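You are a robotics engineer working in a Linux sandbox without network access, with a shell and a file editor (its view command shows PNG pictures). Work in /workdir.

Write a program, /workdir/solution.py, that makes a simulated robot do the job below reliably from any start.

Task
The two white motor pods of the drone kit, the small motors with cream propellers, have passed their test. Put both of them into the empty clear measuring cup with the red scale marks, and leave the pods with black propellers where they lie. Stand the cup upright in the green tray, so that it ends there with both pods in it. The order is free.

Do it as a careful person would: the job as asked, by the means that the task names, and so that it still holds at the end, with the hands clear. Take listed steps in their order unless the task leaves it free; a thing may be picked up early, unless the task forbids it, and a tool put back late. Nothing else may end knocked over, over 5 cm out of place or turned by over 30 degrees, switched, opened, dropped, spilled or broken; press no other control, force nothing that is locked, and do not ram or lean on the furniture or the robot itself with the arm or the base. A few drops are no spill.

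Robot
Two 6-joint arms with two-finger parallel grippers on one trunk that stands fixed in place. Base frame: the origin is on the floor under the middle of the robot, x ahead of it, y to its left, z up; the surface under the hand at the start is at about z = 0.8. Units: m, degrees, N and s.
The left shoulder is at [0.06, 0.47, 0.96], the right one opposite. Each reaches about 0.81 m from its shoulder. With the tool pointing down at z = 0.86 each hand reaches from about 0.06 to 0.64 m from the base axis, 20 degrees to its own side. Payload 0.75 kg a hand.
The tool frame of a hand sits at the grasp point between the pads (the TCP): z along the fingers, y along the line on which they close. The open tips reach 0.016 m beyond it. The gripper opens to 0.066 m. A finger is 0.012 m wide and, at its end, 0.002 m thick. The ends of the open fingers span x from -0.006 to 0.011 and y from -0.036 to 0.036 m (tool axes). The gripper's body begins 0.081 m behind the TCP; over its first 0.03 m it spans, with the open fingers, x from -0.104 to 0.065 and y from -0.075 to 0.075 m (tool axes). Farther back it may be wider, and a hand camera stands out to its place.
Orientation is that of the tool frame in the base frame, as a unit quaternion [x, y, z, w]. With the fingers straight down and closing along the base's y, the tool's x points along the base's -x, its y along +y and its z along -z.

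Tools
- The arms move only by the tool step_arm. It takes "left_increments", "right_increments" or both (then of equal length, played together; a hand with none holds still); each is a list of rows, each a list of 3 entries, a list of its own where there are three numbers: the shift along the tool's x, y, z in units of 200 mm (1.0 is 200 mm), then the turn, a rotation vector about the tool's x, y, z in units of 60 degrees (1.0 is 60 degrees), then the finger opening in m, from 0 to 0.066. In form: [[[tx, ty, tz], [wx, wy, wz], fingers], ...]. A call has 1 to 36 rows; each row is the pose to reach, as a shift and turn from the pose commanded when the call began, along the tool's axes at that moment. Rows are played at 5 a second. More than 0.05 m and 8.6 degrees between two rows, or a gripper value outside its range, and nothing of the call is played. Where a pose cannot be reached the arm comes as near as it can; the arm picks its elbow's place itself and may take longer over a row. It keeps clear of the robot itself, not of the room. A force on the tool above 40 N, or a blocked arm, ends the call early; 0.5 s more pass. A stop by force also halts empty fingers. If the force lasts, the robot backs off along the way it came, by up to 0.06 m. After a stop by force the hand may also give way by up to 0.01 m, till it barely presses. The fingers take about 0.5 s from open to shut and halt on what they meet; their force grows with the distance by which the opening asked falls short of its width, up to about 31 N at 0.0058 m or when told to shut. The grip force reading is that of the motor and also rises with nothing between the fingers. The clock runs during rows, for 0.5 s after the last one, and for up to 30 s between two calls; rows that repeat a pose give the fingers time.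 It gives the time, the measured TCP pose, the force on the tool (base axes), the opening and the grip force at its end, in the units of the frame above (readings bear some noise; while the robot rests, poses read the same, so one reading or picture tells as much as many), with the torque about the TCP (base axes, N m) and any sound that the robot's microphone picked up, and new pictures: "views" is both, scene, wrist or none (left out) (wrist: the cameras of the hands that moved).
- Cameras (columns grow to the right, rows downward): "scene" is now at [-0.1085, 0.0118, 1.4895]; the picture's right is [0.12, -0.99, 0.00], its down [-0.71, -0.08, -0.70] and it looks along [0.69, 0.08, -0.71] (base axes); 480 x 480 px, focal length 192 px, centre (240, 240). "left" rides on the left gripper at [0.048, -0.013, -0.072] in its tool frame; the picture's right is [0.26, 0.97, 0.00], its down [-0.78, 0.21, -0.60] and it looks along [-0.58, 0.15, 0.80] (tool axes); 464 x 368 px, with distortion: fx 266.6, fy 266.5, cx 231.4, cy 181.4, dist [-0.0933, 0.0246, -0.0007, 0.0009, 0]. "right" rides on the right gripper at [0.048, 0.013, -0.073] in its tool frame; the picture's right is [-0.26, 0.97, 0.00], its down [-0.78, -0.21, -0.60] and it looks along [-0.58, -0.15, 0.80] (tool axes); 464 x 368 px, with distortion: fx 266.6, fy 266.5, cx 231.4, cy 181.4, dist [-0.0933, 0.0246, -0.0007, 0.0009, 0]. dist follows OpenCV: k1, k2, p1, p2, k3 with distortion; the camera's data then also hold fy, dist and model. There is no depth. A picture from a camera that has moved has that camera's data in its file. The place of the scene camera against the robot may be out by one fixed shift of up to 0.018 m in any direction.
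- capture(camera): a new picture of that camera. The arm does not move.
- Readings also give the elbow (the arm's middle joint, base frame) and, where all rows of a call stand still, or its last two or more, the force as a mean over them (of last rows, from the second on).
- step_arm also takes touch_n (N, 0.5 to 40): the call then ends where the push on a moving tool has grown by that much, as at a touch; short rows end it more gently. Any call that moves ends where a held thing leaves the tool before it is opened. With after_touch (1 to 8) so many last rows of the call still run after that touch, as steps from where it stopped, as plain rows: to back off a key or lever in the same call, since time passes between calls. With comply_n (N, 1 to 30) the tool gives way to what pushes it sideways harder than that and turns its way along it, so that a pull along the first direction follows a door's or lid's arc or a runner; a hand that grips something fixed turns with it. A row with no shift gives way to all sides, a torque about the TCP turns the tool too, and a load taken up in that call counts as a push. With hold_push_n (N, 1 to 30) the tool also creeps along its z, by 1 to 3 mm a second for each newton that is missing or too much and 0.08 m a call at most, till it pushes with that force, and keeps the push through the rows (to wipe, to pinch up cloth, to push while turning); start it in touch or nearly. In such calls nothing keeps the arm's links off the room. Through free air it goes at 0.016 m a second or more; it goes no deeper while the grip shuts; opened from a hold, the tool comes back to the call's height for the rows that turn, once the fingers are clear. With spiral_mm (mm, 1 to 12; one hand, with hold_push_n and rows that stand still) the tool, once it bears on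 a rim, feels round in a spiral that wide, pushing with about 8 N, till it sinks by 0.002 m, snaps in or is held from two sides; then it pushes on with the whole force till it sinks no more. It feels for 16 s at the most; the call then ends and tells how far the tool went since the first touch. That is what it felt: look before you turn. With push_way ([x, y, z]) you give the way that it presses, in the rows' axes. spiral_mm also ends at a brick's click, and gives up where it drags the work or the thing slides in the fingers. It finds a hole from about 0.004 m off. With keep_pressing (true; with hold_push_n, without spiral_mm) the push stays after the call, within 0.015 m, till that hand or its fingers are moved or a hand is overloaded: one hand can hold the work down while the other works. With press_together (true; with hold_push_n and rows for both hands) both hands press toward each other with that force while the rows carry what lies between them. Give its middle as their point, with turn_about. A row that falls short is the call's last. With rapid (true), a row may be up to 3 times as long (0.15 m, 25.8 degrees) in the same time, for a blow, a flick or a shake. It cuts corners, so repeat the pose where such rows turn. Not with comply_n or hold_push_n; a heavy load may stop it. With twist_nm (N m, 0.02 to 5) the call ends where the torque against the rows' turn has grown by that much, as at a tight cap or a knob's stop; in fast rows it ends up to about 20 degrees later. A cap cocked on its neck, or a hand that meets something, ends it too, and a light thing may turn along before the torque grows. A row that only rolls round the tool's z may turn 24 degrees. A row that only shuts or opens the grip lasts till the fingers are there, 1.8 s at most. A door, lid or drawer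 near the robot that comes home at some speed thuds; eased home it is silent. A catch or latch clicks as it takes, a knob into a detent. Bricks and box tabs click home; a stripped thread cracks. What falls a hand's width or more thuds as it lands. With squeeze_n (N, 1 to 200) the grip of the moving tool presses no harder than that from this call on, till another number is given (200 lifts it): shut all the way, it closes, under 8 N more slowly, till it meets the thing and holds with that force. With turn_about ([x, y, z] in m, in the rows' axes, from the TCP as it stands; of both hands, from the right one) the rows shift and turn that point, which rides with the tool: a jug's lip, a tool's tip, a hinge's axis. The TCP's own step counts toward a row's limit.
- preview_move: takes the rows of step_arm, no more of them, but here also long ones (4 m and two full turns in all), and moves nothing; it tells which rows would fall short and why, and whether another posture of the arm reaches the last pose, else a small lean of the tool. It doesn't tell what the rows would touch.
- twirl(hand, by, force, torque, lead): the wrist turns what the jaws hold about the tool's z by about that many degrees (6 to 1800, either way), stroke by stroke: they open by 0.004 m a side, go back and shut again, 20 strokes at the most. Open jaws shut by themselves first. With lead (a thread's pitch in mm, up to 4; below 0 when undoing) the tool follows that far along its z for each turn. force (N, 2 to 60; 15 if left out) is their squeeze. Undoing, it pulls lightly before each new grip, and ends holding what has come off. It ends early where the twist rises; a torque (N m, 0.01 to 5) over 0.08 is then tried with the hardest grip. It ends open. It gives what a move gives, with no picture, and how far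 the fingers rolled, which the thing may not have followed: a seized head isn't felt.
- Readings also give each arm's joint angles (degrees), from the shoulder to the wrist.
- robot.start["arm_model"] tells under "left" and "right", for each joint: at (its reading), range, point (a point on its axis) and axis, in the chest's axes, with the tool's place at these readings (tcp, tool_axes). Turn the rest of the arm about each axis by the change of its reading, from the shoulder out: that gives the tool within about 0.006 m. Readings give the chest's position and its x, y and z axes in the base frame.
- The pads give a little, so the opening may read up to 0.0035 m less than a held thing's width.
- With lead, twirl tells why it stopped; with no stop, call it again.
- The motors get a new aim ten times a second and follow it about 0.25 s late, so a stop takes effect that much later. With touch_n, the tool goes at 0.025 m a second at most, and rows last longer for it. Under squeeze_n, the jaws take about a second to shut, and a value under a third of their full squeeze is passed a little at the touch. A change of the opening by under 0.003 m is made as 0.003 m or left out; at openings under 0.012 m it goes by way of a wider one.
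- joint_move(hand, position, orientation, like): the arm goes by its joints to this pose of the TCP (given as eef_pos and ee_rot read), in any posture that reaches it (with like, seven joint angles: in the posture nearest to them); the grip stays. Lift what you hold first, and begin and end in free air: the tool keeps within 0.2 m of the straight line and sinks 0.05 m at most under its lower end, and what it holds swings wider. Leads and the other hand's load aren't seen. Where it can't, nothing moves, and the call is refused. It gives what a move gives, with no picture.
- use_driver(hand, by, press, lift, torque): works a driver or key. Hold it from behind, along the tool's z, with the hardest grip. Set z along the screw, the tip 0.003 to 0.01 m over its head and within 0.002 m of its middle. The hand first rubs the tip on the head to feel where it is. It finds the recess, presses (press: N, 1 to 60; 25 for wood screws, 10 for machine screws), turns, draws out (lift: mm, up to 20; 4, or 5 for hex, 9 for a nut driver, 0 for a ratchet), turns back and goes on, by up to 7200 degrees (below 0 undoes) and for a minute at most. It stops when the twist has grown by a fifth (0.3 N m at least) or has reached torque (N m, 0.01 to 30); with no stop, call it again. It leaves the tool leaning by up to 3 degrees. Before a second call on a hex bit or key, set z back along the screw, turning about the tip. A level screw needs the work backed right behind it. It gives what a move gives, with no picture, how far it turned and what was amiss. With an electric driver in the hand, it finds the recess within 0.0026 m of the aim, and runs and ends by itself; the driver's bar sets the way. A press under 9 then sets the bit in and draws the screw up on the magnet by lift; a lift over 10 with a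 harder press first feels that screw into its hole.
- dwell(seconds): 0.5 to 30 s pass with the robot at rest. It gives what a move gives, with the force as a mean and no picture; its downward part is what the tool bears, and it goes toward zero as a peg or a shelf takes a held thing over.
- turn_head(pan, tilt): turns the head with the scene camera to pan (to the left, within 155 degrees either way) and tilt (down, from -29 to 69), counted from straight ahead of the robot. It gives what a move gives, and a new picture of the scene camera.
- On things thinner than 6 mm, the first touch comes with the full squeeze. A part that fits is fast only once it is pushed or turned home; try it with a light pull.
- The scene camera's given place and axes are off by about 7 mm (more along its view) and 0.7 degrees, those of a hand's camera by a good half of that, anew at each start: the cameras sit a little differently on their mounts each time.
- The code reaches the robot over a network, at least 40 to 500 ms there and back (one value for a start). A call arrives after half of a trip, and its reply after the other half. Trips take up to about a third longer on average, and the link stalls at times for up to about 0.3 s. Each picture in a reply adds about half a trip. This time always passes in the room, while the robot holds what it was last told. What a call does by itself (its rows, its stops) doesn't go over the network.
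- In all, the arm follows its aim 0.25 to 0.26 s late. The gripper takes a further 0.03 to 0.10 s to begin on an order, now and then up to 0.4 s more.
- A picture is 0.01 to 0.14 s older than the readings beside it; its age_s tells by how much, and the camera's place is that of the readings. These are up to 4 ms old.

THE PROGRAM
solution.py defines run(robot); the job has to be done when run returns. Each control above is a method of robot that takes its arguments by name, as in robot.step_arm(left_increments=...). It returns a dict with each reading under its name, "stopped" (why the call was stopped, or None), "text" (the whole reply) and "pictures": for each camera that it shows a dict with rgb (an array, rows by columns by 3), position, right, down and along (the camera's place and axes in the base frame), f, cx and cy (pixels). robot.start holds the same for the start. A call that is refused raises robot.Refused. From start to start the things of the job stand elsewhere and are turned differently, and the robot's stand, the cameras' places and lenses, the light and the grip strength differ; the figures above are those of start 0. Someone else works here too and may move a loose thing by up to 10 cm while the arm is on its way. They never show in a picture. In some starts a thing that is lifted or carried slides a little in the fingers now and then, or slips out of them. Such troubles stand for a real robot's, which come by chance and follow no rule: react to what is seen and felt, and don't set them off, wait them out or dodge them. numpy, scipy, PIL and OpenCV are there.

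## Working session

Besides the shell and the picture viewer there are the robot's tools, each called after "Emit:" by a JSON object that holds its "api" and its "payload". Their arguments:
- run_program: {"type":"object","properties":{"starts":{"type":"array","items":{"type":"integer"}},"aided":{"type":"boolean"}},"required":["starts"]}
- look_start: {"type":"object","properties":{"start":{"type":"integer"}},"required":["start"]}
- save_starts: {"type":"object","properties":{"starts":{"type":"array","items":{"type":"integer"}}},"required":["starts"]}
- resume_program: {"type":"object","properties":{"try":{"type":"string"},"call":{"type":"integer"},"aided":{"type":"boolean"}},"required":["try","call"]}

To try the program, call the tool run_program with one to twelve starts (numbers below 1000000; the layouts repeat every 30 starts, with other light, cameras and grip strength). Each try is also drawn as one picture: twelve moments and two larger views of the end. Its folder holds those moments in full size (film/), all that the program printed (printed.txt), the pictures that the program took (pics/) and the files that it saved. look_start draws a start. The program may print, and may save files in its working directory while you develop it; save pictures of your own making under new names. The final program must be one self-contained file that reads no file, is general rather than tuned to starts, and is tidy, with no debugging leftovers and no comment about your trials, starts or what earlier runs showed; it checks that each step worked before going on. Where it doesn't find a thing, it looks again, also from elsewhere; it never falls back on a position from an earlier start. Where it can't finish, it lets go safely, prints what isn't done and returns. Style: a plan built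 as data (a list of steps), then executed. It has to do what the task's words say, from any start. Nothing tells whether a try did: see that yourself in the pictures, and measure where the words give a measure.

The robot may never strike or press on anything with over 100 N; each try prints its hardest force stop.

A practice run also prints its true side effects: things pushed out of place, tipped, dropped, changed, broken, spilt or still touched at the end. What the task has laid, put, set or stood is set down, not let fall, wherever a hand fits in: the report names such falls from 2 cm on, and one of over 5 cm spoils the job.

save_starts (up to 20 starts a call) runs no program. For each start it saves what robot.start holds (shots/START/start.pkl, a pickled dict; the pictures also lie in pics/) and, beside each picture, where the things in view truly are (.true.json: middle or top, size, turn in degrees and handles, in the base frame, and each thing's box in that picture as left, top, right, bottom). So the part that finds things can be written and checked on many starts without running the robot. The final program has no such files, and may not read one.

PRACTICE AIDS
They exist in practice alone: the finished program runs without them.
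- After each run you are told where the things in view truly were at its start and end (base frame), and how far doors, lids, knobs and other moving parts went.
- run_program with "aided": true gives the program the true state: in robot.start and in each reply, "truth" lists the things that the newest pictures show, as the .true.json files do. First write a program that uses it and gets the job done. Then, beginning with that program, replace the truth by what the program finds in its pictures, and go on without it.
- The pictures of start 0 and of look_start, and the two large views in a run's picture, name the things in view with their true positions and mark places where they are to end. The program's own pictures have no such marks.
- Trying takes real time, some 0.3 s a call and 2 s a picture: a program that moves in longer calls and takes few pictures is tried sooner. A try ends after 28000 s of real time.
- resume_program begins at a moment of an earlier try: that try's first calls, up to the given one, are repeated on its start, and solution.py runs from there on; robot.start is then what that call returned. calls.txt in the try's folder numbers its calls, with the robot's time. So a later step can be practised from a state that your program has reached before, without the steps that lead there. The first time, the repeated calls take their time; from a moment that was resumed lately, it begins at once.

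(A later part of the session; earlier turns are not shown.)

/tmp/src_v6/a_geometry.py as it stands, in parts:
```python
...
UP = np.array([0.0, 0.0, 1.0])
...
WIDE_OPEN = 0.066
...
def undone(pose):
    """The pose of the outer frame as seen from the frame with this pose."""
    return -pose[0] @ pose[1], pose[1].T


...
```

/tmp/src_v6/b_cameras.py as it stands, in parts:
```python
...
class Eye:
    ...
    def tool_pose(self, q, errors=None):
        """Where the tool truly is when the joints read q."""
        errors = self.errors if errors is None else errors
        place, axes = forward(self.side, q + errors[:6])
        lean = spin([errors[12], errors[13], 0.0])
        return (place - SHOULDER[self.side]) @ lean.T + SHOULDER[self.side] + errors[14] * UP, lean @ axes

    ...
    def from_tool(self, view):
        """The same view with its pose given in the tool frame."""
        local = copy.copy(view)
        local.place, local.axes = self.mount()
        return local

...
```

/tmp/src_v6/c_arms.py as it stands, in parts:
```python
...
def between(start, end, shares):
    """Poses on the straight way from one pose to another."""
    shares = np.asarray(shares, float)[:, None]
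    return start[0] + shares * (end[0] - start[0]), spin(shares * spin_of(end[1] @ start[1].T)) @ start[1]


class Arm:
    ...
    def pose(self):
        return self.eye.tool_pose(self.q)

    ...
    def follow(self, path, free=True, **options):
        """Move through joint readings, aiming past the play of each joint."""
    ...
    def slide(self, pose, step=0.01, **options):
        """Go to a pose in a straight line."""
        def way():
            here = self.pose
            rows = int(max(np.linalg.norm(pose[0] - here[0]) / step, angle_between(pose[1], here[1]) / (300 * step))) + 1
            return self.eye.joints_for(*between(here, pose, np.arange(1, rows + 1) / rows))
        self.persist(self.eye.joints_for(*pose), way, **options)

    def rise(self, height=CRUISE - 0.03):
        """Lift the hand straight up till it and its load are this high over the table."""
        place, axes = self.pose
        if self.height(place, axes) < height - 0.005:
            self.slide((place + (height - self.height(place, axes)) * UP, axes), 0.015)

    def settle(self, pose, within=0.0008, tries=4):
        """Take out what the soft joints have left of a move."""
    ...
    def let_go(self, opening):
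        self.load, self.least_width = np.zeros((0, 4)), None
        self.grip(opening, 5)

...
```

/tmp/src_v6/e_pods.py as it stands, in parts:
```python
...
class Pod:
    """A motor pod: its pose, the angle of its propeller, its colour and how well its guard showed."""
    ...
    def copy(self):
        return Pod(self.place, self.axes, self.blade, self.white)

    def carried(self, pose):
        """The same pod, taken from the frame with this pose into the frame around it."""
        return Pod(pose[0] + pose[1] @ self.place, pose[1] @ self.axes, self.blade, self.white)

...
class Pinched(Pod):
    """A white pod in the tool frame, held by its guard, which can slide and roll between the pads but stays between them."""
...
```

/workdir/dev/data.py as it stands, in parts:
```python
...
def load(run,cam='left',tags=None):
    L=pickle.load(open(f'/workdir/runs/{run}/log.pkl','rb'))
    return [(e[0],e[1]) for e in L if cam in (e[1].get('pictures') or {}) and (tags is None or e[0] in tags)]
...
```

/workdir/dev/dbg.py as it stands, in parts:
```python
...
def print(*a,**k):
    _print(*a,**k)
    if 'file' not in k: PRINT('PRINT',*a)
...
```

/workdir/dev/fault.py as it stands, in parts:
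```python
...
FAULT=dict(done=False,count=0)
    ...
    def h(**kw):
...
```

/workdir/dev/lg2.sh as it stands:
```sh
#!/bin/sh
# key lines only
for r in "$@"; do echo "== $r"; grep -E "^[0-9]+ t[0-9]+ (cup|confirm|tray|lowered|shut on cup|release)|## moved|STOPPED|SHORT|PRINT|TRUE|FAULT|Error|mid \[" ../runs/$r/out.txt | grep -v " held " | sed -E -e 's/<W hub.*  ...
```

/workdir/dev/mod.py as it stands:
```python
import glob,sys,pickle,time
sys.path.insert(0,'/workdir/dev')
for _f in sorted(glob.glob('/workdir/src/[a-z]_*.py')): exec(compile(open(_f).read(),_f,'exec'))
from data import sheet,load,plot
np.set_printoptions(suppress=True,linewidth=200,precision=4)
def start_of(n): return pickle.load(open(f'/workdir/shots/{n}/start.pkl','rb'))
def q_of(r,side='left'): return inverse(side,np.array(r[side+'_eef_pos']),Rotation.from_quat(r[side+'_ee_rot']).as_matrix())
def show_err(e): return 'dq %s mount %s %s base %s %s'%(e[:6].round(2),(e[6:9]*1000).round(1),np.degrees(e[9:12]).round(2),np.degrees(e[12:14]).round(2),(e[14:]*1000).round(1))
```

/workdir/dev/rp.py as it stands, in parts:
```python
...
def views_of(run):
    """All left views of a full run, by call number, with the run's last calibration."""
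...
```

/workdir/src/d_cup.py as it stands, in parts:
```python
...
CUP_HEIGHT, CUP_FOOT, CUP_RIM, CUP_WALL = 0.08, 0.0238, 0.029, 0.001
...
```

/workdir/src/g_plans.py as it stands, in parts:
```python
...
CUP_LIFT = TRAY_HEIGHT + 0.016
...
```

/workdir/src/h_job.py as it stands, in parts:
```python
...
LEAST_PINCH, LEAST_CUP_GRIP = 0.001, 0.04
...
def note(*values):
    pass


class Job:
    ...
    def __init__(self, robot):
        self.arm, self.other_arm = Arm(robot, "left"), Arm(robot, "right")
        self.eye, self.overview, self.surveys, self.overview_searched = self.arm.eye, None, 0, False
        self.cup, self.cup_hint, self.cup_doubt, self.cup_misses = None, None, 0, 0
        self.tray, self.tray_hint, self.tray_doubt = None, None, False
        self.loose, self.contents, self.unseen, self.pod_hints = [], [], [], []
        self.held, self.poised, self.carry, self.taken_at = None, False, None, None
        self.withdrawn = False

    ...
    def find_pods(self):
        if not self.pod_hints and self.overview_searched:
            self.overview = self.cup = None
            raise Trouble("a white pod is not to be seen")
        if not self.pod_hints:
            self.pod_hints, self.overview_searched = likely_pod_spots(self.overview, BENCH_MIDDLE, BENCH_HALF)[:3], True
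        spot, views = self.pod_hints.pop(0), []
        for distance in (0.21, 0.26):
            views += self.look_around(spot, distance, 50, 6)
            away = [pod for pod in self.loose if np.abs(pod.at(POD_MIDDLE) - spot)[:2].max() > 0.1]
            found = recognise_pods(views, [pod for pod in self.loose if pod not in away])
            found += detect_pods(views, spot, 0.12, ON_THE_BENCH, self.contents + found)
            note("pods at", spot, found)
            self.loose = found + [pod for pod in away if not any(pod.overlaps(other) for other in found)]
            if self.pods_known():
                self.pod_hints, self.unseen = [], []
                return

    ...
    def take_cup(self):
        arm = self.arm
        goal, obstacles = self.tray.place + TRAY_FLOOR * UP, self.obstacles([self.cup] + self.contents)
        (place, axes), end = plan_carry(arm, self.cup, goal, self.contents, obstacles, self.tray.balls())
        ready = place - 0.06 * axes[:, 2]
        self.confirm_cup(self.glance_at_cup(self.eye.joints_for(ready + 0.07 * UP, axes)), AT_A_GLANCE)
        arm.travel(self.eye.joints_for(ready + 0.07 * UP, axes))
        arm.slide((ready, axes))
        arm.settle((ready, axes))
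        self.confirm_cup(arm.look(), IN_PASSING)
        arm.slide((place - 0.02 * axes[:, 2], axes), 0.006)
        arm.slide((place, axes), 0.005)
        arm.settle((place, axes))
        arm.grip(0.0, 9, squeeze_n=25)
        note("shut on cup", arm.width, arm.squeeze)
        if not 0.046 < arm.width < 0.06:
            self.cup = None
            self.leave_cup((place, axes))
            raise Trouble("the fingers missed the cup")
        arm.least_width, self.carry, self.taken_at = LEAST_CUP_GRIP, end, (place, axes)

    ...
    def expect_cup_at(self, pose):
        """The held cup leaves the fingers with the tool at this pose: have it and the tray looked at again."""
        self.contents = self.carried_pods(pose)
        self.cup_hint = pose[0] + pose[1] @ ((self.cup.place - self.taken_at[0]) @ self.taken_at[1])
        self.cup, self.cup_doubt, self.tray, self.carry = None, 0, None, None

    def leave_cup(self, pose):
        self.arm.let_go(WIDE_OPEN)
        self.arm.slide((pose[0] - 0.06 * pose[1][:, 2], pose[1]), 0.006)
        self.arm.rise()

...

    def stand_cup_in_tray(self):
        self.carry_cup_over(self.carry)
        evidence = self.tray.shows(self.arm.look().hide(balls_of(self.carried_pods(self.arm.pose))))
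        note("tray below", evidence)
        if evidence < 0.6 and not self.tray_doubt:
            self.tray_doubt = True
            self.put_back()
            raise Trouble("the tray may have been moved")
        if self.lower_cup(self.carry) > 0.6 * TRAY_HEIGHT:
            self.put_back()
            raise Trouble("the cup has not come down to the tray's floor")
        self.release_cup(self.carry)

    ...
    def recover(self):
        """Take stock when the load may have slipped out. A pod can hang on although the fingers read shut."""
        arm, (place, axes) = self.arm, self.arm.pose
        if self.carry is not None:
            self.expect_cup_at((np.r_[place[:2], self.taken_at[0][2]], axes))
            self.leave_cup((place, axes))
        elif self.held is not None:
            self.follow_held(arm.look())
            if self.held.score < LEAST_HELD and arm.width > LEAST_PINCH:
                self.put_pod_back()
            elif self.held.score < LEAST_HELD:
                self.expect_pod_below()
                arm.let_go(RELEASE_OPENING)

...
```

```bash
cd /workdir/dev; cat ../runs/030_start4/out.txt | awk '{if($1+0>0)n=$1} n>150 && n<236' | cut -c1-230 ; python - <<'EOF'
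import pickle
L=pickle.load(open('/workdir/runs/030_start4/log.pkl','rb'))
for i,(n,r,k) in enumerate(L):
    if 204<i<224: print(i+1,n,r.get('t'),r.get('left_eef_pos'),r.get('left_grip_width'),r.get('left_finger_force'),len(k.get('left_increments',[])),[t['centre'] for t in r.get('truth',[]) if 'white clock' in t['name']])
EOF
```

```text
152 t363 pods at [0.662 0.09  0.82 ] 
      <W hub [0.6896 0.1188 0.8043] z [ 0.    1.   -0.09] b 54 s 0.47>
      <W hub [0.6326 0.057  0.8211] z [0.77 0.46 0.43] b -34 s 0.46>
      <b hub [0.6935 0.0368 0.8036] z [-0.12 -0.98 -0.13] b 56 s 0.43>
      <b hub [0.6493 0.1178 0.8056] z [ 0.95  0.3  -0.03] b 52 s 0.38>
152 t363 STEP pick up a white pod
160 t390 ready <W hub [0.6355 0.0552 0.8189] z [0.76 0.47 0.45] b -34 s 0.31> shift 0.000642 0.3139
      hub err(tool) [  6.8  -3.3 -10.1] axis err [ 0.8 -0.  -0.7] q [ 38.  46.  66. -12.  20. -24.]
166 t401 shut 0.0027
      TRUE cup [0.319, -0.177, 0.844] 0 [[385.0, 296.0, 16.0], [309.0, 229.0, 12.0]]
169 t406 held <W hub [0.6329 0.0563 0.928 ] z [0.77 0.46 0.44] b -34 s 0.00> was <W hub [0.6324 0.0566 0.9281] z [0.77 0.46 0.43] b -34 s 0.00> 0.4585 0.0027
      hub err(tool) [ 6.1 -3.  -6.3] axis err [-1.1 -0.  -0.9] q [ 38.  46.  50.  -8.  37. -28.]
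169 t406 STEP bring it over the cup
172 t417 held <W hub [ 0.2937 -0.1935  0.9436] z [-0.44  0.51 -0.74] b -34 s 0.00 mid [  6. -12. 149.] com [ -5. -15. 153.] up [-0.32 -0.59 -0.74]> was <W hub [ 0.294  -0.1934  0.9436] z [-0.44  0.51 -0.74] b -34 s 0.00 mid [  7. 
      hub err(tool) [ 0.5 -1.9  1.6] axis err [ 0.  -0.  -0.8] q [ 74.  41.  59. -33.  40. 132.]
172 t417 confirm 0.8846 2
176 t430 STEP put it into the cup
177 t430 held <W hub [ 0.3112 -0.1788  0.9379] z [ 0.07 -0.25  0.97] b -34 s 0.00 mid [ -7.   0. 114.] com [ -1.  10. 117.] up [-0.17 -0.19  0.97]> was <W hub [ 0.3107 -0.1777  0.9358] z [ 0.14 -0.24  0.96] b -34 s 0.00 mid [ -9. 
      hub err(tool) [-0.1 -1.9  0.3] axis err [-0.1 -0.   0. ] q [  77.   39.   81. -131.   23.   46.]
177 t430 confirm 0.8681 1
184 t441 held <W hub [ 0.3105 -0.1749  0.9009] z [ 0.16 -0.17  0.97] b -34 s 0.00 mid [-9.  2. 79.] com [-3. 12. 80.] up [-0.07 -0.22  0.97]> was <W hub [ 0.3106 -0.1751  0.901 ] z [ 0.16 -0.17  0.97] b -34 s 0.00 mid [-8.  2. 79.
      hub err(tool) [-0.7 -1.9  0.8] axis err [ 0.2  0.  -0.1] q [  78.   43.   82. -136.   30.   59.]
184 t441 confirm 0.8716 1
187 t446 release <W hub [ 0.3119 -0.1748  0.8883] z [ 0.16 -0.18  0.97] b -34 s 0.00 mid [-7.  2. 66.] com [-1. 12. 68.] up [-0.08 -0.22  0.97]>
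      TRUE cup [0.32, -0.177, 0.844] 0 [[384.0, 296.0, 16.0], [-7.0, 2.0, 66.0]]
      hub err(tool) [-1.2 -0.3  0.3] axis err [-1.5  0.   3.6] q [  78.   45.   81. -137.   30.   60.]
190 t453 STEP find the cup and see what is in it
203 t486 cup [ 0.3098 -0.1854  0.803 ] 0.4352 lately [ 0.3092 -0.1855  0.803 ] 0.4132
203 t486 cup by pods [ 0.3097 -0.1854  0.803 ] 0.4333 
      <W hub [ 0.3122 -0.1737  0.8862] z [ 0.08 -0.17  0.98] b -24 s 0.54 mid [-6.  4. 64.] com [ 0. 14. 65.] up [-0.1  -0.16  0.98]>
203 t486 contents 
      <W hub [ 0.3123 -0.1737  0.8862] z [ 0.08 -0.17  0.98] b -24 s 0.54 mid [-7.  2. 63.] com [-1. 12. 65.] up [-0.1  -0.16  0.98]>
      TRUE cup [0.32, -0.177, 0.844] 0 [[384.0, 296.0, 16.0], [-7.0, 4.0, 62.0]]
203 t486 STEP pick up the other white pod
208 t500 ready <W hub [0.6892 0.1191 0.8042] z [ 0.01  0.99 -0.11] b 54 s 0.35> shift 0.0009353 0.4338
      hub err(tool) [ 4.2  7.5 -4.9] axis err [-1.9  0.   0.3] q [ 36.  53.  53. -39.  40.  60.]
213 t510 shut 0.0027
      TRUE cup [0.32, -0.177, 0.844] 0 [[385.0, 297.0, 18.0], [-7.0, 4.0, 62.0]]
216 t515 held <W hub [0.6908 0.1203 0.9066] z [ 0.    1.   -0.09] b 54 s 0.00> was <W hub [0.6893 0.1206 0.9056] z [ 0.    1.   -0.08] b 54 s 0.00> 0.5048 0.0027
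      hub err(tool) [ 6.4  9.3 -6.4] axis err [-1.3  0.  -1.2] q [ 35.  57.  29. -29.  57.  45.]
216 t515 STEP bring that one over the cup
219 t524 held <W hub [ 0.3046 -0.055   0.9463] z [ 0.2  -0.94  0.28] b 54 s 0.00> was <W hub [ 0.2998 -0.0521  0.9459] z [ 0.28 -0.94  0.2 ] b 54 s 0.00> 0.4457 0.002
      hub err(tool) [-4.  -3.9  4.8] axis err [-0.2 -0.2 -2.2] q [ 65.  36.  51.   1.  83. -98.]
219 t524 confirm 0.8654 2
STOPPED 220 stopped in row 6 (left hand): the held thing left the tool; the commanded pose is now the  0.0 [  62.   39.    0.   46.   20.   79. -113.]
   ## moved 220 measuring cup [0.32, -0.177, 0.844] [0.32, -0.183, 0.844] 0
PRINT Trying to bring that one over the cup: the fingers have closed further.
221 t528 held <W hub [ 0.2899 -0.1085  0.963 ] z [ 0.1  -0.86  0.5 ] b 54 s 0.00> was <W hub [ 0.2899 -0.1085  0.963 ] z [ 0.1  -0.86  0.5 ] b 54 s 0.00> 0.04851 0
      hub err(tool) [42.3 30.1 94. ] axis err [-45.3  -2.1  15.2] q [  61.   39.   46.   20.   79. -113.]
222 t530 STEP find both white pods
235 t554 pods at [ 0.2737 -0.0917  0.82  ] []
206 step_arm 498.6 [0.662, 0.1355, 0.8724] 0.016 0.0 10 [[0.704, 0.119, 0.82], [0.313, -0.173, 0.866]]
207 step_arm 500.1 [0.662, 0.1358, 0.871] 0.016 0.0 4 [[0.704, 0.119, 0.82], [0.313, -0.173, 0.866]]
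208 capture None None None None 0 [[0.704, 0.119, 0.82], [0.313, -0.173, 0.866]]
209 step_arm 502.6 [0.6761, 0.1356, 0.852] 0.016 0.0 8 [[0.704, 0.119, 0.82], [0.313, -0.173, 0.866]]
210 step_arm 504.2 [0.682, 0.1343, 0.8483] 0.016 0.0 5 [[0.704, 0.119, 0.82], [0.313, -0.173, 0.866]]
211 step_arm 505.6 [0.6818, 0.1341, 0.8482] 0.016 0.0 4 [[0.704, 0.119, 0.82], [0.313, -0.173, 0.866]]
212 step_arm 507.1 [0.6827, 0.1348, 0.8497] 0.016 0.0 4 [[0.704, 0.119, 0.82], [0.313, -0.173, 0.866]]
213 step_arm 509.5 [0.6834, 0.1352, 0.8516] 0.0027 21.9 8 [[0.705, 0.12, 0.822], [0.313, -0.173, 0.866]]
214 step_arm 512.6 [0.6829, 0.1367, 0.8931] 0.0027 22.4 12 [[0.704, 0.12, 0.864], [0.313, -0.173, 0.866]]
215 step_arm 514.9 [0.683, 0.1392, 0.9528] 0.0027 21.6 8 [[0.704, 0.122, 0.923], [0.313, -0.173, 0.866]]
216 capture None None None None 0 [[0.704, 0.122, 0.923], [0.313, -0.173, 0.866]]
217 step_arm 520.8 [0.4516, -0.0048, 1.0437] 0.002 22.1 22 [[0.449, -0.009, 0.996], [0.313, -0.173, 0.866]]
218 step_arm 524.4 [0.2901, -0.0406, 0.9864] 0.002 22.0 15 [[0.289, -0.032, 0.939], [0.313, -0.173, 0.866]]
219 capture None None None None 0 [[0.289, -0.032, 0.939], [0.313, -0.173, 0.866]]
220 step_arm 527.5 [0.2819, -0.0799, 0.999] 0.0 17.0 19 [[0.385, -0.241, 0.82], [0.317, -0.183, 0.866]]
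221 capture None None None None 0 [[0.385, -0.241, 0.82], [0.317, -0.183, 0.866]]
222 step_arm 529.7 [0.2822, -0.0804, 0.999] 0.0099 0.1 5 [[0.385, -0.241, 0.82], [0.317, -0.183, 0.866]]
223 joint_move 530.5 [0.2818, -0.0797, 0.9994] 0.0099 0.0 0 [[0.385, -0.241, 0.82], [0.317, -0.183, 0.866]]
224 step_arm 532.8 [0.3431, -0.0493, 0.9238] 0.066 0.1 8 [[0.385, -0.241, 0.82], [0.317, -0.183, 0.866]]
```

```bash
cd /workdir/dev; cat > k18.py <<'EOF'
import pickle,glob,numpy as np,re
from scipy.spatial.transform import Rotation as R
for d in sorted(glob.glob('../runs/0[123]*')):
    run=d.split('/')[-1]
    if int(run[:3])<18: continue
    try: L=pickle.load(open(d+'/log.pkl','rb'))
    except Exception: continue
    txt=open(d+'/out.txt').read(); F=' FAULT' if 'FAULT' in txt else ''
    seg=[];out=[]
    for i,(n,r,k) in enumerate(L):
        rows=k.get('left_increments')
        if n!='step_arm' or not rows: continue
        if rows[-1][2]==0:
            c=next((t for t in r.get('truth',[]) if t['name']=='measuring cup'),None)
            seg.append((r['t'],r['left_grip_width'],r['left_finger_force'],None if c is None else r['left_eef_pos'][2]-c['centre'][2],bool(r.get('stopped')) and 'left the tool' in r['stopped']))
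        elif seg: out.append(seg); seg=[]
    s=''
    for g in out:
        w=np.array([x[1] for x in g])*1000; f=np.array([x[2] for x in g])
        if w[0]>30: s+=' CUP %.0fs w%.1f%+.1f%+.1f fmin %.0f'%(g[-1][0]-g[0][0],w[0],w.min()-w[0],w.max()-w[0],f.min())+('' if g[0][3] is None else ' dz%.0f'%(1000*max(x[3]-g[0][3] for x in g[:-1])))
        else: s+=' pod %.0fs w%.1f-%.1f fmin %.0f%s;'%(g[-1][0]-g[0][0],w[0],w.min(),f.min(),' OUT' if any(x[4] for x in g) else '')
    print(run[:3]+run[9:].rjust(3),s.replace('fmin ','f').replace('pod ',''),F); del L
EOF
python k18.py
```

```text
018 33  36s w2.5-2.5 f33; 36s w2.5-2.3 f32; 83s w2.5-0.0 f32; 
018 41  102s w2.5-2.5 f32; 36s w2.5-2.5 f32; CUP 20s w53.2-0.1+0.0 f9 dz0 
018 42  107s w2.4-2.4 f32; 112s w2.4-2.4 f32; CUP 20s w53.0+0.0+0.0 f10 dz4 
018 43  33s w2.5-2.2 f32; 30s w2.5-2.5 f32; CUP 20s w53.3+0.0+0.0 f9 dz0 
018 44  37s w2.5-2.5 f32; 38s w2.5-2.5 f33; CUP 17s w53.3+0.0+0.0 f10 dz0 
018 45  40s w2.6-2.6 f27; 38s w2.6-2.6 f26; CUP 17s w52.8+0.0+0.0 f10 dz10 
019 31  40s w2.4-2.4 f32; 34s w2.1-2.1 f32; CUP 21s w53.1+0.0+0.0 f9 dz2 
019 32  37s w2.5-2.5 f33; 31s w2.5-2.5 f32; CUP 13s w52.9+0.0+0.0 f10 dz1 
019 33  56s w2.5-1.8 f32; 61s w2.5-2.3 f32; CUP 23s w52.7-0.7+0.0 f10 dz0 
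019 35  37s w2.6-2.6 f24; 34s w2.6-2.6 f24; CUP 12s w53.1+0.0+0.0 f10 dz0 
019 36  37s w2.8-2.8 f24; 65s w2.8-2.8 f25; CUP 18s w52.6+0.0+0.0 f12 dz1 
019 43  36s w2.5-2.5 f32; 53s w2.5-2.5 f32; CUP 20s w53.0-0.7+0.2 f9 dz1 
020 37  38s w2.5-2.5 f33; 32s w2.5-2.5 f33; CUP 21s w52.9+0.0+0.0 f9 dz0 
020 38  37s w2.7-2.7 f24; 34s w2.7-2.7 f24; CUP 20s w52.9+0.0+0.0 f10 dz1 
020 39  39s w2.5-2.0 f24; 37s w2.8-2.8 f24; CUP 22s w52.4-0.6+0.0 f11 dz0 
020 40  57s w2.5-2.5 f32; 34s w2.5-2.5 f33; CUP 12s w53.3+0.0+0.0 f10 dz0 
020 47  40s w2.3-2.3 f31; 33s w2.3-2.3 f31; CUP 21s w53.0+0.0+0.0 f9 dz0 
020 49  40s w2.7-2.7 f29; 42s w2.7-2.3 f29; CUP 21s w52.8-1.5+0.0 f10 dz0 
020 50  33s w2.5-2.5 f33; 53s w2.5-2.5 f33; CUP 16s w53.1-1.1+0.0 f9 dz0 
021 51  38s w2.6-2.6 f32; 40s w2.6-2.6 f32; CUP 19s w53.6+0.0+0.0 f9 
021 52  40s w2.5-2.5 f33; 38s w2.5-2.5 f33; CUP 15s w53.2+0.0+0.0 f10 
021 53  37s w2.4-2.4 f32; 35s w2.4-2.4 f32; CUP 13s w53.7+0.0+0.0 f9 
021 54  44s w2.5-2.5 f32; 42s w2.5-2.5 f33; CUP 13s w53.6+0.0+0.0 f10 
021 55  34s w2.4-2.4 f24; 36s w2.7-2.7 f23; CUP 17s w53.0+0.0+0.0 f11 
021 56  40s w2.5-2.5 f32; 33s w2.5-2.5 f33; CUP 17s w52.7+0.0+0.4 f10 
021 57  34s w2.6-2.6 f27; 33s w2.6-2.6 f28; CUP 17s w53.0+0.0+0.2 f10 
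024  1  7s w2.2-0.0 f22;  FAULT
024  2  8s w2.6-0.0 f23; 0s w0.0-0.0 f24; 0s w0.0-0.0 f24; 0s w0.0-0.0 f23; 0s w0.0-0.0 f24;  FAULT
024  5  14s w2.2-0.0 f25; 0s w0.0-0.0 f26; 0s w0.0-0.0 f25; 0s w0.0-0.0 f26; 0s w0.0-0.0 f26; 0s w0.0-0.0 f26; 0s w0.0-0.0 f26; 0s w0.0-0.0 f26; 0s w0.0-0.0 f26; 0s w0.0-0.0 f25;  FAULT
024  6  38s w2.5-2.5 f30; 6s w2.5-0.0 f24; 0s w0.0-0.0 f23; 0s w0.0-0.0 f22; 0s w0.0-0.0 f24; 0s w0.0-0.0 f21; 0s w0.0-0.0 f24; 0s w0.0-0.0 f23; 0s w0.0-0.0 f23; 0s w0.0-0.0 f23; 0s w0.0-0.0 f24; 0s w0.0-0.0 f24; 0s w0.0-0.0 f22;  FAULT
024  8  34s w2.6-2.6 f32; 8s w2.6-0.0 f25; 0s w0.0-0.0 f26; 0s w0.0-0.0 f26; 0s w0.0-0.0 f26; 0s w0.0-0.0 f26; 0s w0.0-0.0 f24; 0s w0.0-0.0 f26; 0s w0.0-0.0 f25; 0s w0.0-0.0 f24; 0s w0.0-0.0 f26; 0s w0.0-0.0 f26; 0s w0.0-0.0 f26;  FAULT
024  9  94s w2.5-2.2 f32; 9s w2.5-0.0 f26;  FAULT
025  1  6s w2.5-0.0 f23; 36s w2.5-2.5 f29; 39s w2.5-2.5 f30; CUP 36s w53.0-1.8+0.0 f21 dz0 CUP 21s w53.0+0.0+0.0 f23 dz0  FAULT
025  2  8s w2.6-0.0 f24; 42s w2.6-2.6 f29; 0s w0.3-0.3 f28; 31s w2.6-2.6 f29; CUP 17s w52.8+0.0+0.0 f23 dz3  FAULT
025  5  14s w2.5-0.0 f26; 39s w2.5-2.5 f32; 32s w2.5-2.5 f33; CUP 18s w52.9-1.1+0.0 f19 dz0  FAULT
025  6  36s w2.5-2.5 f29; 6s w2.5-0.0 f24; 33s w2.5-2.5 f30; CUP 17s w52.9+0.0+0.0 f23 dz1  FAULT
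025  8  38s w2.6-2.6 f32; 8s w2.6-0.0 f25; 20s w2.6-2.6 f32; 31s w2.6-2.6 f32; CUP 6s w52.5-50.3+0.0 f0 dz9  FAULT
025  9  37s w2.5-2.5 f32; 9s w2.5-0.0 f26; 33s w2.2-1.7 f32; CUP 23s w52.4+0.0+0.0 f22 dz0  FAULT
029 11  CUP 20s w53.1-0.6+0.0 f20 dz0 41s w2.7-2.7 f28; 71s w2.7-2.4 f28; 
029 33  CUP 24s w52.9+0.0+0.0 f22 dz0 42s w2.3-2.3 f32; 44s w2.5-2.5 f33; 
029 39  CUP 22s w52.4-0.6+0.0 f23 dz0 43s w2.8-2.8 f23; 40s w2.8-2.8 f23; 
029  4  CUP 17s w52.7+0.0+0.0 f21 dz3 42s w2.7-2.7 f22; 40s w2.7-2.7 f22; 
029 55  CUP 21s w52.7+0.0+0.0 f23 dz0 44s w2.7-2.7 f23; 35s w2.7-2.7 f23; 
029 56  CUP 12s w52.5-0.8+0.0 f19 dz0 41s w2.1-1.9 f32; 39s w2.1-2.1 f32; 
029  8  CUP 18s w52.5+0.0+0.0 f22 dz0 33s w2.6-2.6 f33; 36s w2.6-2.2 f32; 
030  0  CUP 25s w52.4+0.0+0.0 f24 dz7 42s w2.5-2.5 f30; 35s w2.5-2.5 f30;  FAULT
030  1  CUP 16s w53.0-53.0+0.0 f23 dz0  FAULT
030 18  CUP 37s w52.9+0.0+4.6 f22 dz40 CUP 20s w53.5+0.0+0.0 f22 dz0 37s w2.2-2.2 f32; 36s w2.4-2.4 f33;  FAULT
030  2  CUP 13s w52.8+0.0+0.0 f22 dz2 49s w2.6-2.3 f30; 14s w2.3-0.0 f22; 18s w2.6-2.6 f30; 18s w2.0-2.0 f30; 39s w2.3-2.3 f30;  FAULT
030  3  CUP 52s w53.2+0.0+4.2 f22 dz31 39s w2.5-2.5 f32; 29s w2.5-2.5 f32; 34s w2.5-2.5 f32;  FAULT
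030  4  CUP 33s w52.7+0.0+0.0 f21 dz3 CUP 16s w52.7-0.3+0.0 f20 dz1 45s w2.7-2.4 f21; 18s w2.7-0.0 f17 OUT;  FAULT
030  5  CUP 30s w52.1+0.0+0.0 f22 dz0 CUP 17s w52.4-0.3+0.0 f22 dz0 40s w2.5-2.5 f32; 41s w2.2-2.2 f33;  FAULT
```

```bash
cd /workdir; cat > dev/ed.py <<'EOF'
def edit(p,*pairs):
    p='/workdir/src/'+p; s=open(p).read()
    for a,b in pairs:
        assert s.count(a)==1,(s.count(a),a); s=s.replace(a,b)
    open(p,'w').write(s)
def span(p,a,b,new):
    p='/workdir/src/'+p; s=open(p).read(); i=s.index(a); j=s.index(b,i)
    open(p,'w').write(s[:i]+new+s[j:])
EOF
cd dev; python - <<'EOF'
from ed import *
span('h_job.py',"    def leave_cup(self, pose):","    def stand_cup_in_tray",'''    def leave_cup(self):
        place, axes = self.arm.pose
        self.arm.let_go(WIDE_OPEN)
        self.arm.slide((place - 0.06 * axes[:, 2], axes), 0.006)
        self.arm.rise()

    def cup_sunk(self):
        """How far the held cup has slid down, going by how far its taper has pushed the fingers apart."""
        return max(self.arm.width - self.cup_width, 0.0) / 2 * CUP_HEIGHT / (CUP_RIM - CUP_FOOT)

    def carry_cup_over(self, pose):
        """Carry the cup at a height that clears the tray's wall, and make sure of that height shortly before the end."""
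        arm, height = self.arm, self.taken_at[0][2] + CUP_LIFT
        way = np.linalg.norm((pose[0] - arm.pose[0])[:2])
        for place, axes in zip(*between(arm.pose, pose, [1 - 0.11 / way, 1.0] if way > 0.15 else [1.0])):
            for _ in range(3):
                if arm.pose[0][2] < height + self.cup_sunk() - 0.006:
                    arm.slide((np.r_[arm.pose[0][:2], height + self.cup_sunk()], arm.pose[1]), 0.006)
            over = np.r_[place[:2], height + self.cup_sunk()], axes
            arm.slide(over, 0.012)
        arm.settle(over, 0.003, 2)

    def lower_cup(self, pose):
        """Bring the cup down to where it stands with the tool at this pose, and tell how far it has stayed above that."""
        for above, step in ((0.008, 0.005), (-0.001, 0.003)):
            self.arm.slide((pose[0] + (above + self.cup_sunk()) * UP, pose[1]), step, free=False)
        note("lowered", self.arm.pose[0][2] - pose[0][2], "sunk", self.cup_sunk())
        return self.arm.pose[0][2] - pose[0][2] - self.cup_sunk()

    def release_cup(self, pose):
        self.expect_cup_at(pose)
        self.leave_cup()

''')
edit('h_job.py',("            self.cup = None\n            self.leave_cup((place, axes))","            self.cup = None\n            self.leave_cup()"),
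("        arm.least_width, self.carry, self.taken_at = LEAST_CUP_GRIP, end, (place, axes)","        arm.least_width, self.cup_width, self.carry, self.taken_at = LEAST_CUP_GRIP, arm.width, end, (place, axes)"),
("            self.expect_cup_at((np.r_[place[:2], self.taken_at[0][2]], axes))\n            self.leave_cup((place, axes))","            self.release_cup((np.r_[place[:2], self.taken_at[0][2]], axes))"),
("self.held, self.poised, self.carry, self.taken_at = None, False, None, None","self.held, self.poised, self.taken_at = None, False, None\n        self.carry, self.cup_width = None, None"))
EOF
for r in 0 5 2; do ./lg2.sh 030_start$r | cut -c1-1500; done
```

```text
== 030_start0
32 cup [0.321 0.282 0.8 ] 0.712 l 0.631|40 tray [ 0.333 -0.106 0.8 ] 153 0.863|FAULT ('tray', 0.025, 0.012)|45 cf 0.775 2| MV47 [0.328, 0.356, 0.84] 0|48 cf 0.234 1|!! take hold of the cup: the cup may have been moved.|51 cf 0.171 2|!! take hold of the cup: the cup may have been moved.|61 cup [0.331 0.365 0.8 ] 0.677 l 0.665|!! find the cup and see what is in it: the cup has been moved.|72 cup [0.332 0.366 0.8 ] 0.582 l 0.518|78 tray [ 0.334 -0.106 0.8 ] 153 0.857|83 cf 0.906 2|90 cf 0.847 1|93 shut on cup 0.052 24.2| T 0 []| MV94 [0.327, 0.355, 0.877] 0| MV95 [0.322, 0.109, 0.88] 1| MV96 [0.319, -0.115, 0.883] 0|101 tray below 0.834| MV102 [0.321, -0.116, 0.852] 0| MV103 [0.322, -0.116, 0.844] 0|103 lowered 0.001|120 cup [ 0.337 -0.106 0.803 ] 0.673 l 0.661|127 tray [ 0.333 -0.106 0.8 ] 153 0.865| T 0 []|163 cf 0.859 2|167 cf 0.951 1|175 cf 0.920 1|176 release pod 0.00 [-1 6 67.]| T 0 [[1, 6, 66]]|191 cup [ 0.337 -0.106 0.803 ] 0.599 l 0.543| pod 0.51 [ 0 7 63.]| T 0 [[2, 7, 61]]| T 0 []|206 cf 0.941 2|210 cf 0.983 1|215 cf 0.995 1|217 release pod 0.00 [-4 -5 79.]| T 0 [[-5, -4, 77], [2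, 7, 61]]|232 cup [ 0.337 -0.106 0.803 ] 0.519 l 0.486| pod 0.50 [-3 -6 74.]| pod 0.49 [ 1 7 63.]| T 0 [[-4, -4, 73], [2, 7, 61]]|PRINT Both white pods are in the cup, and the cup stands in the tray.|
== 030_start5
33 cup [0.320 0.155 0.8 ] 0.710 l 0.647|40 tray [ 0.277 -0.010 0.8 ] 81 0.838|FAULT ('tray', 0.05, 0.05)|45 cf 0.971 2|50 cf 0.763 1|53 shut on cup 0.052 22| T 0 []| MV54 [0.322, 0.16, 0.878] 0| MV55 [0.237, 0.052, 0.881] 1|60 tray below 0.137| MV61 [0.237, 0.051, 0.878] 0| MV62 [0.322, 0.161, 0.879] 0| MV67 [0.322, 0.161, 0.85] 0| MV68 [0.322, 0.161, 0.84] 0|68 lowered -0.000|!! stand the cup in the tray: the tray may have been moved.|83 cup [0.322 0.156 0.8 ] 0.718 l 0.698|90 tray [ 0.278 -0.011 0.8 ] 81 0.819|92 cf 0.979 2|100 cf 0.910 1|103 shut on cup 0.052 22.6| T 0 []| MV104 [0.324, 0.162, 0.877] 3| MV105 [0.28, -0.005, 0.882] 4|109 tray below 0.771| MV110 [0.282, -0.005, 0.851] 4| MV111 [0.281, -0.008, 0.845] 3|111 lowered 0.001| MV112 [0.281, -0.011, 0.844] 0|124 cup [ 0.279 -0.014 0.803 ] 0.599 l 0.516|131 tray [ 0.277 -0.010 0.8 ] 81 0.826| T 0 []|187 cf 0.887 2|191 cf 0.843 1|199 cf 0.792 1|200 release pod 0.00 [-1 7 66.]| T 0 [[0, 6, 66]]|213 cup [ 0.278 -0.014 0.803 ] 0.516 l 0.488| pod 0.49 [-0 7 63.]| T 0 [[1, 8, 62]]| T 0 [[1, 8, 62]]|231 cf 1 2|235 cf 1 1|243 cf 0.885 1|246 release pod 0.00 [-2 -3 77.]| T 0 [[-1, 0, 77], [1, 8, 62]]|260 cup [ 0.278 -0.014 0.803 ] 0.473 l 0.452|260 cup by pods [ 0.278 -0.014 0.803 ] 0.472 | pod 0.42 [ 3 -3 72.]| pod 0.39 [ 0 6 63.]| pod 0.42 [ 2 -3 72.]| pod 0.39 [ 0 6 63.]| T 0 [[2, 0, 72], [1, 7, 61]]|PRINT Both white pods are in the cup, and the cup stands in the tray.|
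== 030_start2
32 cup [0.389 0.042 0.8 ] 0.734 l 0.664|39 tray [ 0.246 -0.116 0.8 ] 72 0.847|43 cf 0.91 2|50 cf 0.860 1|54 shut on cup 0.052 22.9| T 0 []| MV55 [0.403, 0.048, 0.879] 0| MV56 [0.26, -0.111, 0.879] 0|58 tray below 0.953| MV59 [0.258, -0.11, 0.848] 0| MV60 [0.26, -0.113, 0.844] 0|60 lowered 0.001|73 cup [ 0.245 -0.117 0.803 ] 0.45 l 0.462|80 tray [ 0.246 -0.116 0.8 ] 72 0.838| T 0 []|112 cf 0.756 2|116 cf 0.904 1|124 cf 0.755 1|!! put it into the cup: the pod has slid in the fingers.|126 cf 0.844 1|131 cf 0.763 1|134 release pod 0.00 [-4 7 67.]| T 0 [[-3, 5, 66]]|147 cup [ 0.246 -0.115 0.803 ] 0.445 l 0.454|147 cup by pods [ 0.246 -0.115 0.803 ] 0.443 | pod 0.49 [-3 8 63.]| pod 0.49 [-3 6 63.]| T 0 [[-2, 7, 62]]| T 0 [[-2, 7, 62]]|FAULT ('pod', 1, 3, 0.8) [0.344, -0.043, 0.979] 0.0|!! bring that one over the cup: the fingers have closed further.| T 0 [[95, 31, 16], [-2, 7, 62]]|!! bring that one over the cup: the pod does not show in the fingers.| T 0 [[92, 34, 18], [-2, 7, 62]]|!! bring that one over the cup: the pod does not show in the fingers.| T 0 [[94, 32, 17], [-2, 7, 62]]|282 cf 1 2|286 cf 0.969 1|294 cf 0.949 1|297 release pod 0.00 [ 3 -1 73.]| T 0 [[3, 3, 72], [-2, 7, 62]]|311 cup [ 0.245 -0.115 0.803 ] 0.384 l 0.409|311 cup by pods [ 0.245 -0.115 0.803 ] 0.383 | pod 0.47 [ 3 -4 70.]| pod 0.36 [-2 6 63.]| pod 0.47 [ 3 -4 70.]| pod 0.36 [-2 6 63.]| T 0 [[4, -1, 69], [-2, 7, 62]]|PRINT Both white pods are in the cup, and the cup stands in the tray.|
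```

```bash
cd /workdir/dev; cat ../runs/030_start2/out.txt | grep -v TRUE | awk '{if($1+0>0)n=$1} n>165 && n<290' | sed -E 's/ was <[^>]*>//' | cut -c1-170; cat sh.py
```

```text
168 t347 held <W hub [ 0.3335 -0.0846  0.9551] z [-0.66  0.46 -0.59] b 56 s 0.00> 0.004554 0
      hub err(tool) [40.5 88.3 45.2] axis err [-35.7  -4.3 -25.9] q [59. 21. 90. 14. 24. 95.]
169 t349 STEP find both white pods
182 t372 pods at [ 0.3555 -0.0818  0.82  ] 
      <W hub [ 0.3201 -0.0812  0.8045] z [-0.73  0.68 -0.07] b 52 s 0.47>
182 t372 STEP pick up the other white pod
191 t395 ready <W hub [ 0.3203 -0.081   0.8039] z [-0.73  0.68 -0.07] b 52 s 0.38> shift 0.0002314 0.5132
      hub err(tool) [-0.2 -0.9 -0.1] axis err [ 0.6  0.  -0.8] q [59. 51. 48. 16. 72. 96.]
196 t404 shut 0.0026
199 t409 held <W hub [ 0.3311 -0.0808  0.909 ] z [-0.73  0.68 -0.07] b 52 s 0.00> 0.1832 0.0026
      hub err(tool) [-1.2 -0.4  0.6] axis err [ 1.1  0.  -0.2] q [ 58.  56.  22.  15.  91. 102.]
199 t409 STEP bring that one over the cup
202 t414 held <W hub [ 0.3055 -0.1202  0.9227] z [-0.49  0.67 -0.56] b 52 s 0.00 mid [ 70.  -7. 141.] com [ 69. -15. 132.] up [ 0.71 -0.42 -0.56]> 0.1795 0.0026
      hub err(tool) [-0.3 -0.6  0. ] axis err [ 0.7  0.  -0.3] q [68. 32. 70.  1. 41. 95.]
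PRINT Trying to bring that one over the cup: the pod does not show in the fingers.
203 t414 held <W hub [ 0.3055 -0.1202  0.9227] z [-0.49  0.67 -0.56] b 52 s 0.00 mid [ 70.  -7. 141.] com [ 69. -15. 132.] up [ 0.71 -0.42 -0.56]> 0.1798 0.0026
      hub err(tool) [-0.3 -0.6  0. ] axis err [ 0.7  0.  -0.3] q [68. 32. 70.  1. 41. 95.]
208 t428 STEP find both white pods
220 t451 pods at [ 0.3387 -0.0838  0.82  ] 
      <W hub [ 0.3191 -0.0786  0.8045] z [-0.73  0.68 -0.07] b 52 s 0.50>
220 t451 STEP pick up the other white pod
229 t478 ready <W hub [ 0.3187 -0.0789  0.8043] z [-0.74  0.67 -0.08] b 52 s 0.38> shift 0.0008616 0.4684
      hub err(tool) [-1.3 -0.6 -0.1] axis err [-0.3  0.  -0.1] q [58. 50. 48. 17. 72. 96.]
236 t490 shut 0.002
239 t495 held <W hub [ 0.3296 -0.0829  0.9079] z [-0.73  0.67 -0.1 ] b 52 s 0.00> 0.1292 0.002
      hub err(tool) [-2.3 -5.7  0.8] axis err [ 8.1 -0.   4.8] q [ 59.  52.  33.  15.  83. 100.]
239 t495 STEP bring that one over the cup
242 t500 held <W hub [ 0.2995 -0.1194  0.9289] z [-0.48  0.67 -0.56] b 52 s 0.00 mid [ 64.  -6. 147.] com [ 62. -14. 138.] up [ 0.71 -0.42 -0.56]> 0.118 0.002
      hub err(tool) [-1.5 -6.7  0.6] axis err [ 7.8 -0.   5.5] q [68. 32. 70.  1. 41. 94.]
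PRINT Trying to bring that one over the cup: the pod does not show in the fingers.
243 t500 held <W hub [ 0.2995 -0.1194  0.9289] z [-0.48  0.67 -0.56] b 52 s 0.00 mid [ 64.  -6. 147.] com [ 62. -14. 138.] up [ 0.71 -0.42 -0.56]> 0.1528 0.002
      hub err(tool) [-1.5 -6.7  0.6] axis err [ 7.8 -0.   5.5] q [68. 32. 70.  1. 41. 94.]
248 t514 STEP find both white pods
260 t537 pods at [ 0.3359 -0.0819  0.82  ] 
      <W hub [ 0.3218 -0.0779  0.8047] z [-0.6   0.79 -0.07] b 54 s 0.50>
260 t537 STEP pick up the other white pod
269 t563 ready <W hub [ 0.321  -0.0782  0.8036] z [-0.61  0.79 -0.08] b 54 s 0.41> shift 0.001069 0.5121
      hub err(tool) [-0.6 -0.8 -0.6] axis err [-0.1 -0.   0.2] q [58. 54. 40. 17. 79. 87.]
276 t574 shut 0.0023
279 t580 held <W hub [ 0.3265 -0.0701  0.9131] z [-0.61  0.79 -0.07] b 54 s 0.00> 0.1965 0.0023
      hub err(tool) [-0.3 -2.7  1.3] axis err [ 3.6 -0.   1.9] q [58. 56. 22. 17. 94. 93.]
279 t580 STEP bring that one over the cup
282 t586 held <W hub [ 0.3009 -0.1126  0.9268] z [-0.43  0.59 -0.68] b 54 s 0.00 mid [ 65.   4. 146.] com [ 63.  -6. 138.] up [ 0.61 -0.41 -0.68]> 0.2018 0.0023
      hub err(tool) [-1.9 -1.   0.2] axis err [ 0.6 -0.1  1.4] q [68. 28. 81.  4. 30. 91.]
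282 t586 confirm 1 2
285 t597 STEP put it into the cup as well
286 t597 held <W hub [ 0.2518 -0.1392  0.9406] z [-0.24 -0.41  0.88] b 54 s 0.00 mid [  9.  -3. 127.] com [ 10. -14. 123.] up [ 0.41 -0.24  0.88]> 0.1929 0.0023
      hub err(tool) [-1.5 -3.8  0.2] axis err [ 0.7 -0.   1.4] q [ 56.  37.  77.  74.  48. 162.]
286 t597 confirm 0.9692 1
from mod import *
L=pickle.load(open(f'../runs/{sys.argv[1]}/log.pkl','rb'))
P=[(i+1,c,p['rgb']) for i,e in enumerate(L) for c,p in (e[1].get('pictures') or {}).items() if c!='scene']
want=set()
for part in sys.argv[2].split(','):
    a=[int(x) for x in part.split('-')]; want|=set(range(a[0],a[-1]+1))
P=[p for p in P if p[0] in want]
cols=int(sys.argv[3]) if len(sys.argv)>3 else 4
sheet([p[2] for p in P],cols,label=[f'{p[0]}' for p in P],gamma=0.75,scale=float(sys.argv[4]) if len(sys.argv)>4 else 0.85)
```

```bash
cd /workdir/dev; python sh.py 030_start2 199,202,239,282 2 1.2
```

```text
(no output)
```

View /tmp/a.png

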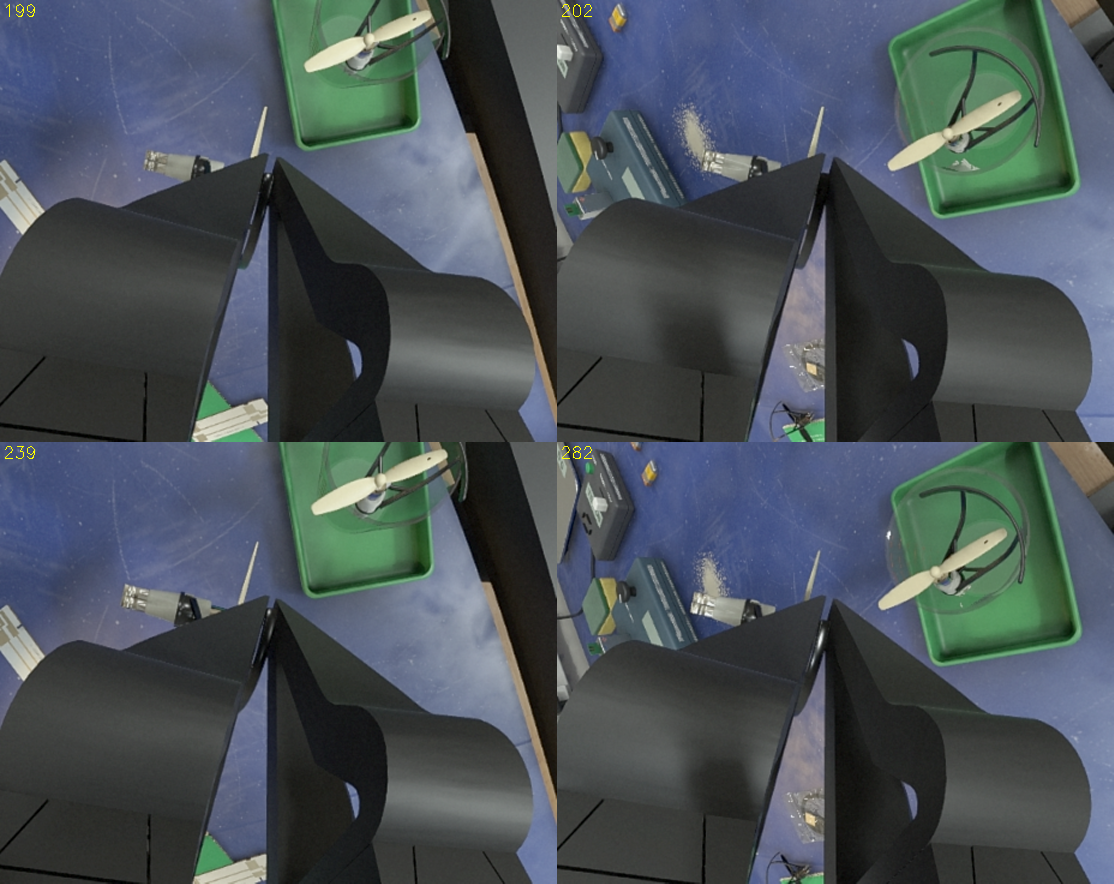

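```bash
cd /workdir/runs; echo absent; grep -h -E " held .* (0|0\.000[0-9]+)$" 02[4-9]*/out.txt 030*/out.txt | awk '{print $(NF-1)}' | sort -n | tr '\n' ' '; echo; echo present lowest; grep -E " held .* 0\.00[12][0-9]*$" 019*/out.txt 02*/out.txt 030*/out.txt | awk '{print $(NF-1),$1}' | sort -n | head -30 | sed 's#/out.txt##' | tr '\n' ';'
```

```text
absent
-0.03826 -0.007666 -0.001818 -0.001437 0.003619 0.004554 0.009014 0.01528 0.0182 0.01914 0.02298 0.03142 0.04851 0.08454 
present lowest
0.07642 021_start57:120;0.118 030_start2:242;0.1292 030_start2:239;0.1512 030_start2:294;0.1528 030_start2:243;0.1579 021_start52:100;0.1656 029_start33:180;0.167 025_start8:166;0.1734 030_start0:175;0.1739 025_start8:167;0.1772 025_start5:178;0.1795 030_start2:202;0.1798 030_start2:203;0.1832 030_start2:199;0.1929 030_start2:286;0.1965 030_start2:279;0.2 020_start48:185;0.2018 030_start2:282;0.2022 029_start55:214;0.2053 025_start2:188;0.2152 021_start51:115;0.2152 030_start0:160;0.2155 019_start31:108;0.2157 021_start52:87;0.223 030_start3:275;0.2302 019_start43:58;0.2306 020_start38:86;0.2327 029_start4:234;0.2337 025_start2:94;0.2347 019_start33:89;
```

```bash
cd /workdir/dev; cat > k19.py <<'EOF'
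from rp import *
import mod,re,gc
mod.LEAST_HELD=-1
for run in sys.argv[1:]:
    N=pickle.load(open(f'../runs/{run}/eye.pkl','rb'))['notes']; E,V=views_of(run); txt=open(f'../runs/{run}/out.txt').read()
    for n,v in N:
        if v[0]!='held' or v[4]>.2 or v[5]<.001 or n not in V: continue
        m=re.search(r'^%d t\d+ held.*\n +hub err\(tool\) \[([^\]]*)\]'%n,txt,re.M); err=np.array(m.group(1).split(),float) if m else np.full(3,np.nan)
        view=V[n]; T=E.tool_pose(view.q); d=v[3]; p=Pod(d['place'],d['axes'],d['blade'],True).carried(undone(T)); h=Pinched(p); h0=h.copy()
        h.follow(E.from_tool(view)); mv=(h.place-h0.place)*1000
        print(run,n,'score %.2f -> %.2f'%(v[4],h.score),'err kept',err,'move',mv.round(1),'err after',(err-mv).round(1))
    del E,V; gc.collect()
EOF
python k19.py 030_start2 029_start33 025_start8 030_start0 025_start5 021_start57 021_start52
```

```text
030_start2 199 score 0.18 -> 0.18 err kept [-1.2 -0.4  0.6] move [ 0.5 -0.1  0.2] err after [-1.7 -0.3  0.4]
030_start2 202 score 0.18 -> 0.18 err kept [-0.3 -0.6  0. ] move [ 0.5 -0.2  0.2] err after [-0.8 -0.4 -0.2]
030_start2 203 score 0.18 -> 0.18 err kept [-0.3 -0.6  0. ] move [ 0.5 -0.2  0.3] err after [-0.8 -0.4 -0.3]
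030_start2 239 score 0.13 -> 0.13 err kept [-2.3 -5.7  0.8] move [-2.1 -1.2 -0.7] err after [-0.2 -4.5  1.5]
030_start2 242 score 0.12 -> 0.10 err kept [-1.5 -6.7  0.6] move [-2.1 -1.3 -1.1] err after [ 0.6 -5.4  1.7]
030_start2 243 score 0.15 -> 0.12 err kept [-1.5 -6.7  0.6] move [-2.3 -1.3 -1.1] err after [ 0.8 -5.4  1.7]
030_start2 279 score 0.20 -> 0.20 err kept [-0.3 -2.7  1.3] move [ 1.  -2.   0.2] err after [-1.3 -0.7  1.1]
030_start2 286 score 0.19 -> 0.19 err kept [-1.5 -3.8  0.2] move [ 0.2 -2.  -0.2] err after [-1.7 -1.8  0.4]
030_start2 294 score 0.15 -> 0.14 err kept [-1.  -3.7  0.5] move [-0.3 -2.  -0.3] err after [-0.7 -1.7  0.8]
029_start33 180 score 0.17 -> 0.16 err kept [ 1.9 -2.   0.4] move [ 0.7  0.6 -0.1] err after [ 1.2 -2.6  0.5]
025_start8 166 score 0.17 -> 0.18 err kept [ 0.1 -0.3 -0.5] move [ 0.9 -0.4 -0.5] err after [-0.8  0.1 -0. ]
025_start8 167 score 0.17 -> 0.18 err kept [ 0.1 -0.3 -0.5] move [ 1.  -0.4 -0.7] err after [-0.9  0.1  0.2]
030_start0 175 score 0.17 -> 0.16 err kept [ 0.8 -1.7  0.1] move [ 1.5 -0.4 -0.9] err after [-0.7 -1.3  1. ]
025_start5 178 score 0.18 -> 0.18 err kept [ 0.  -0.   0.7] move [ 0.4 -0.3 -0.3] err after [-0.4  0.3  1. ]
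021_start57 120 score 0.08 -> 0.08 err kept [nan nan nan] move [ 0.2 -0.6 -0.4] err after [nan nan nan]
021_start52 100 score 0.16 -> 0.15 err kept [nan nan nan] move [ 1.7 -0.3 -0. ] err after [nan nan nan]
```

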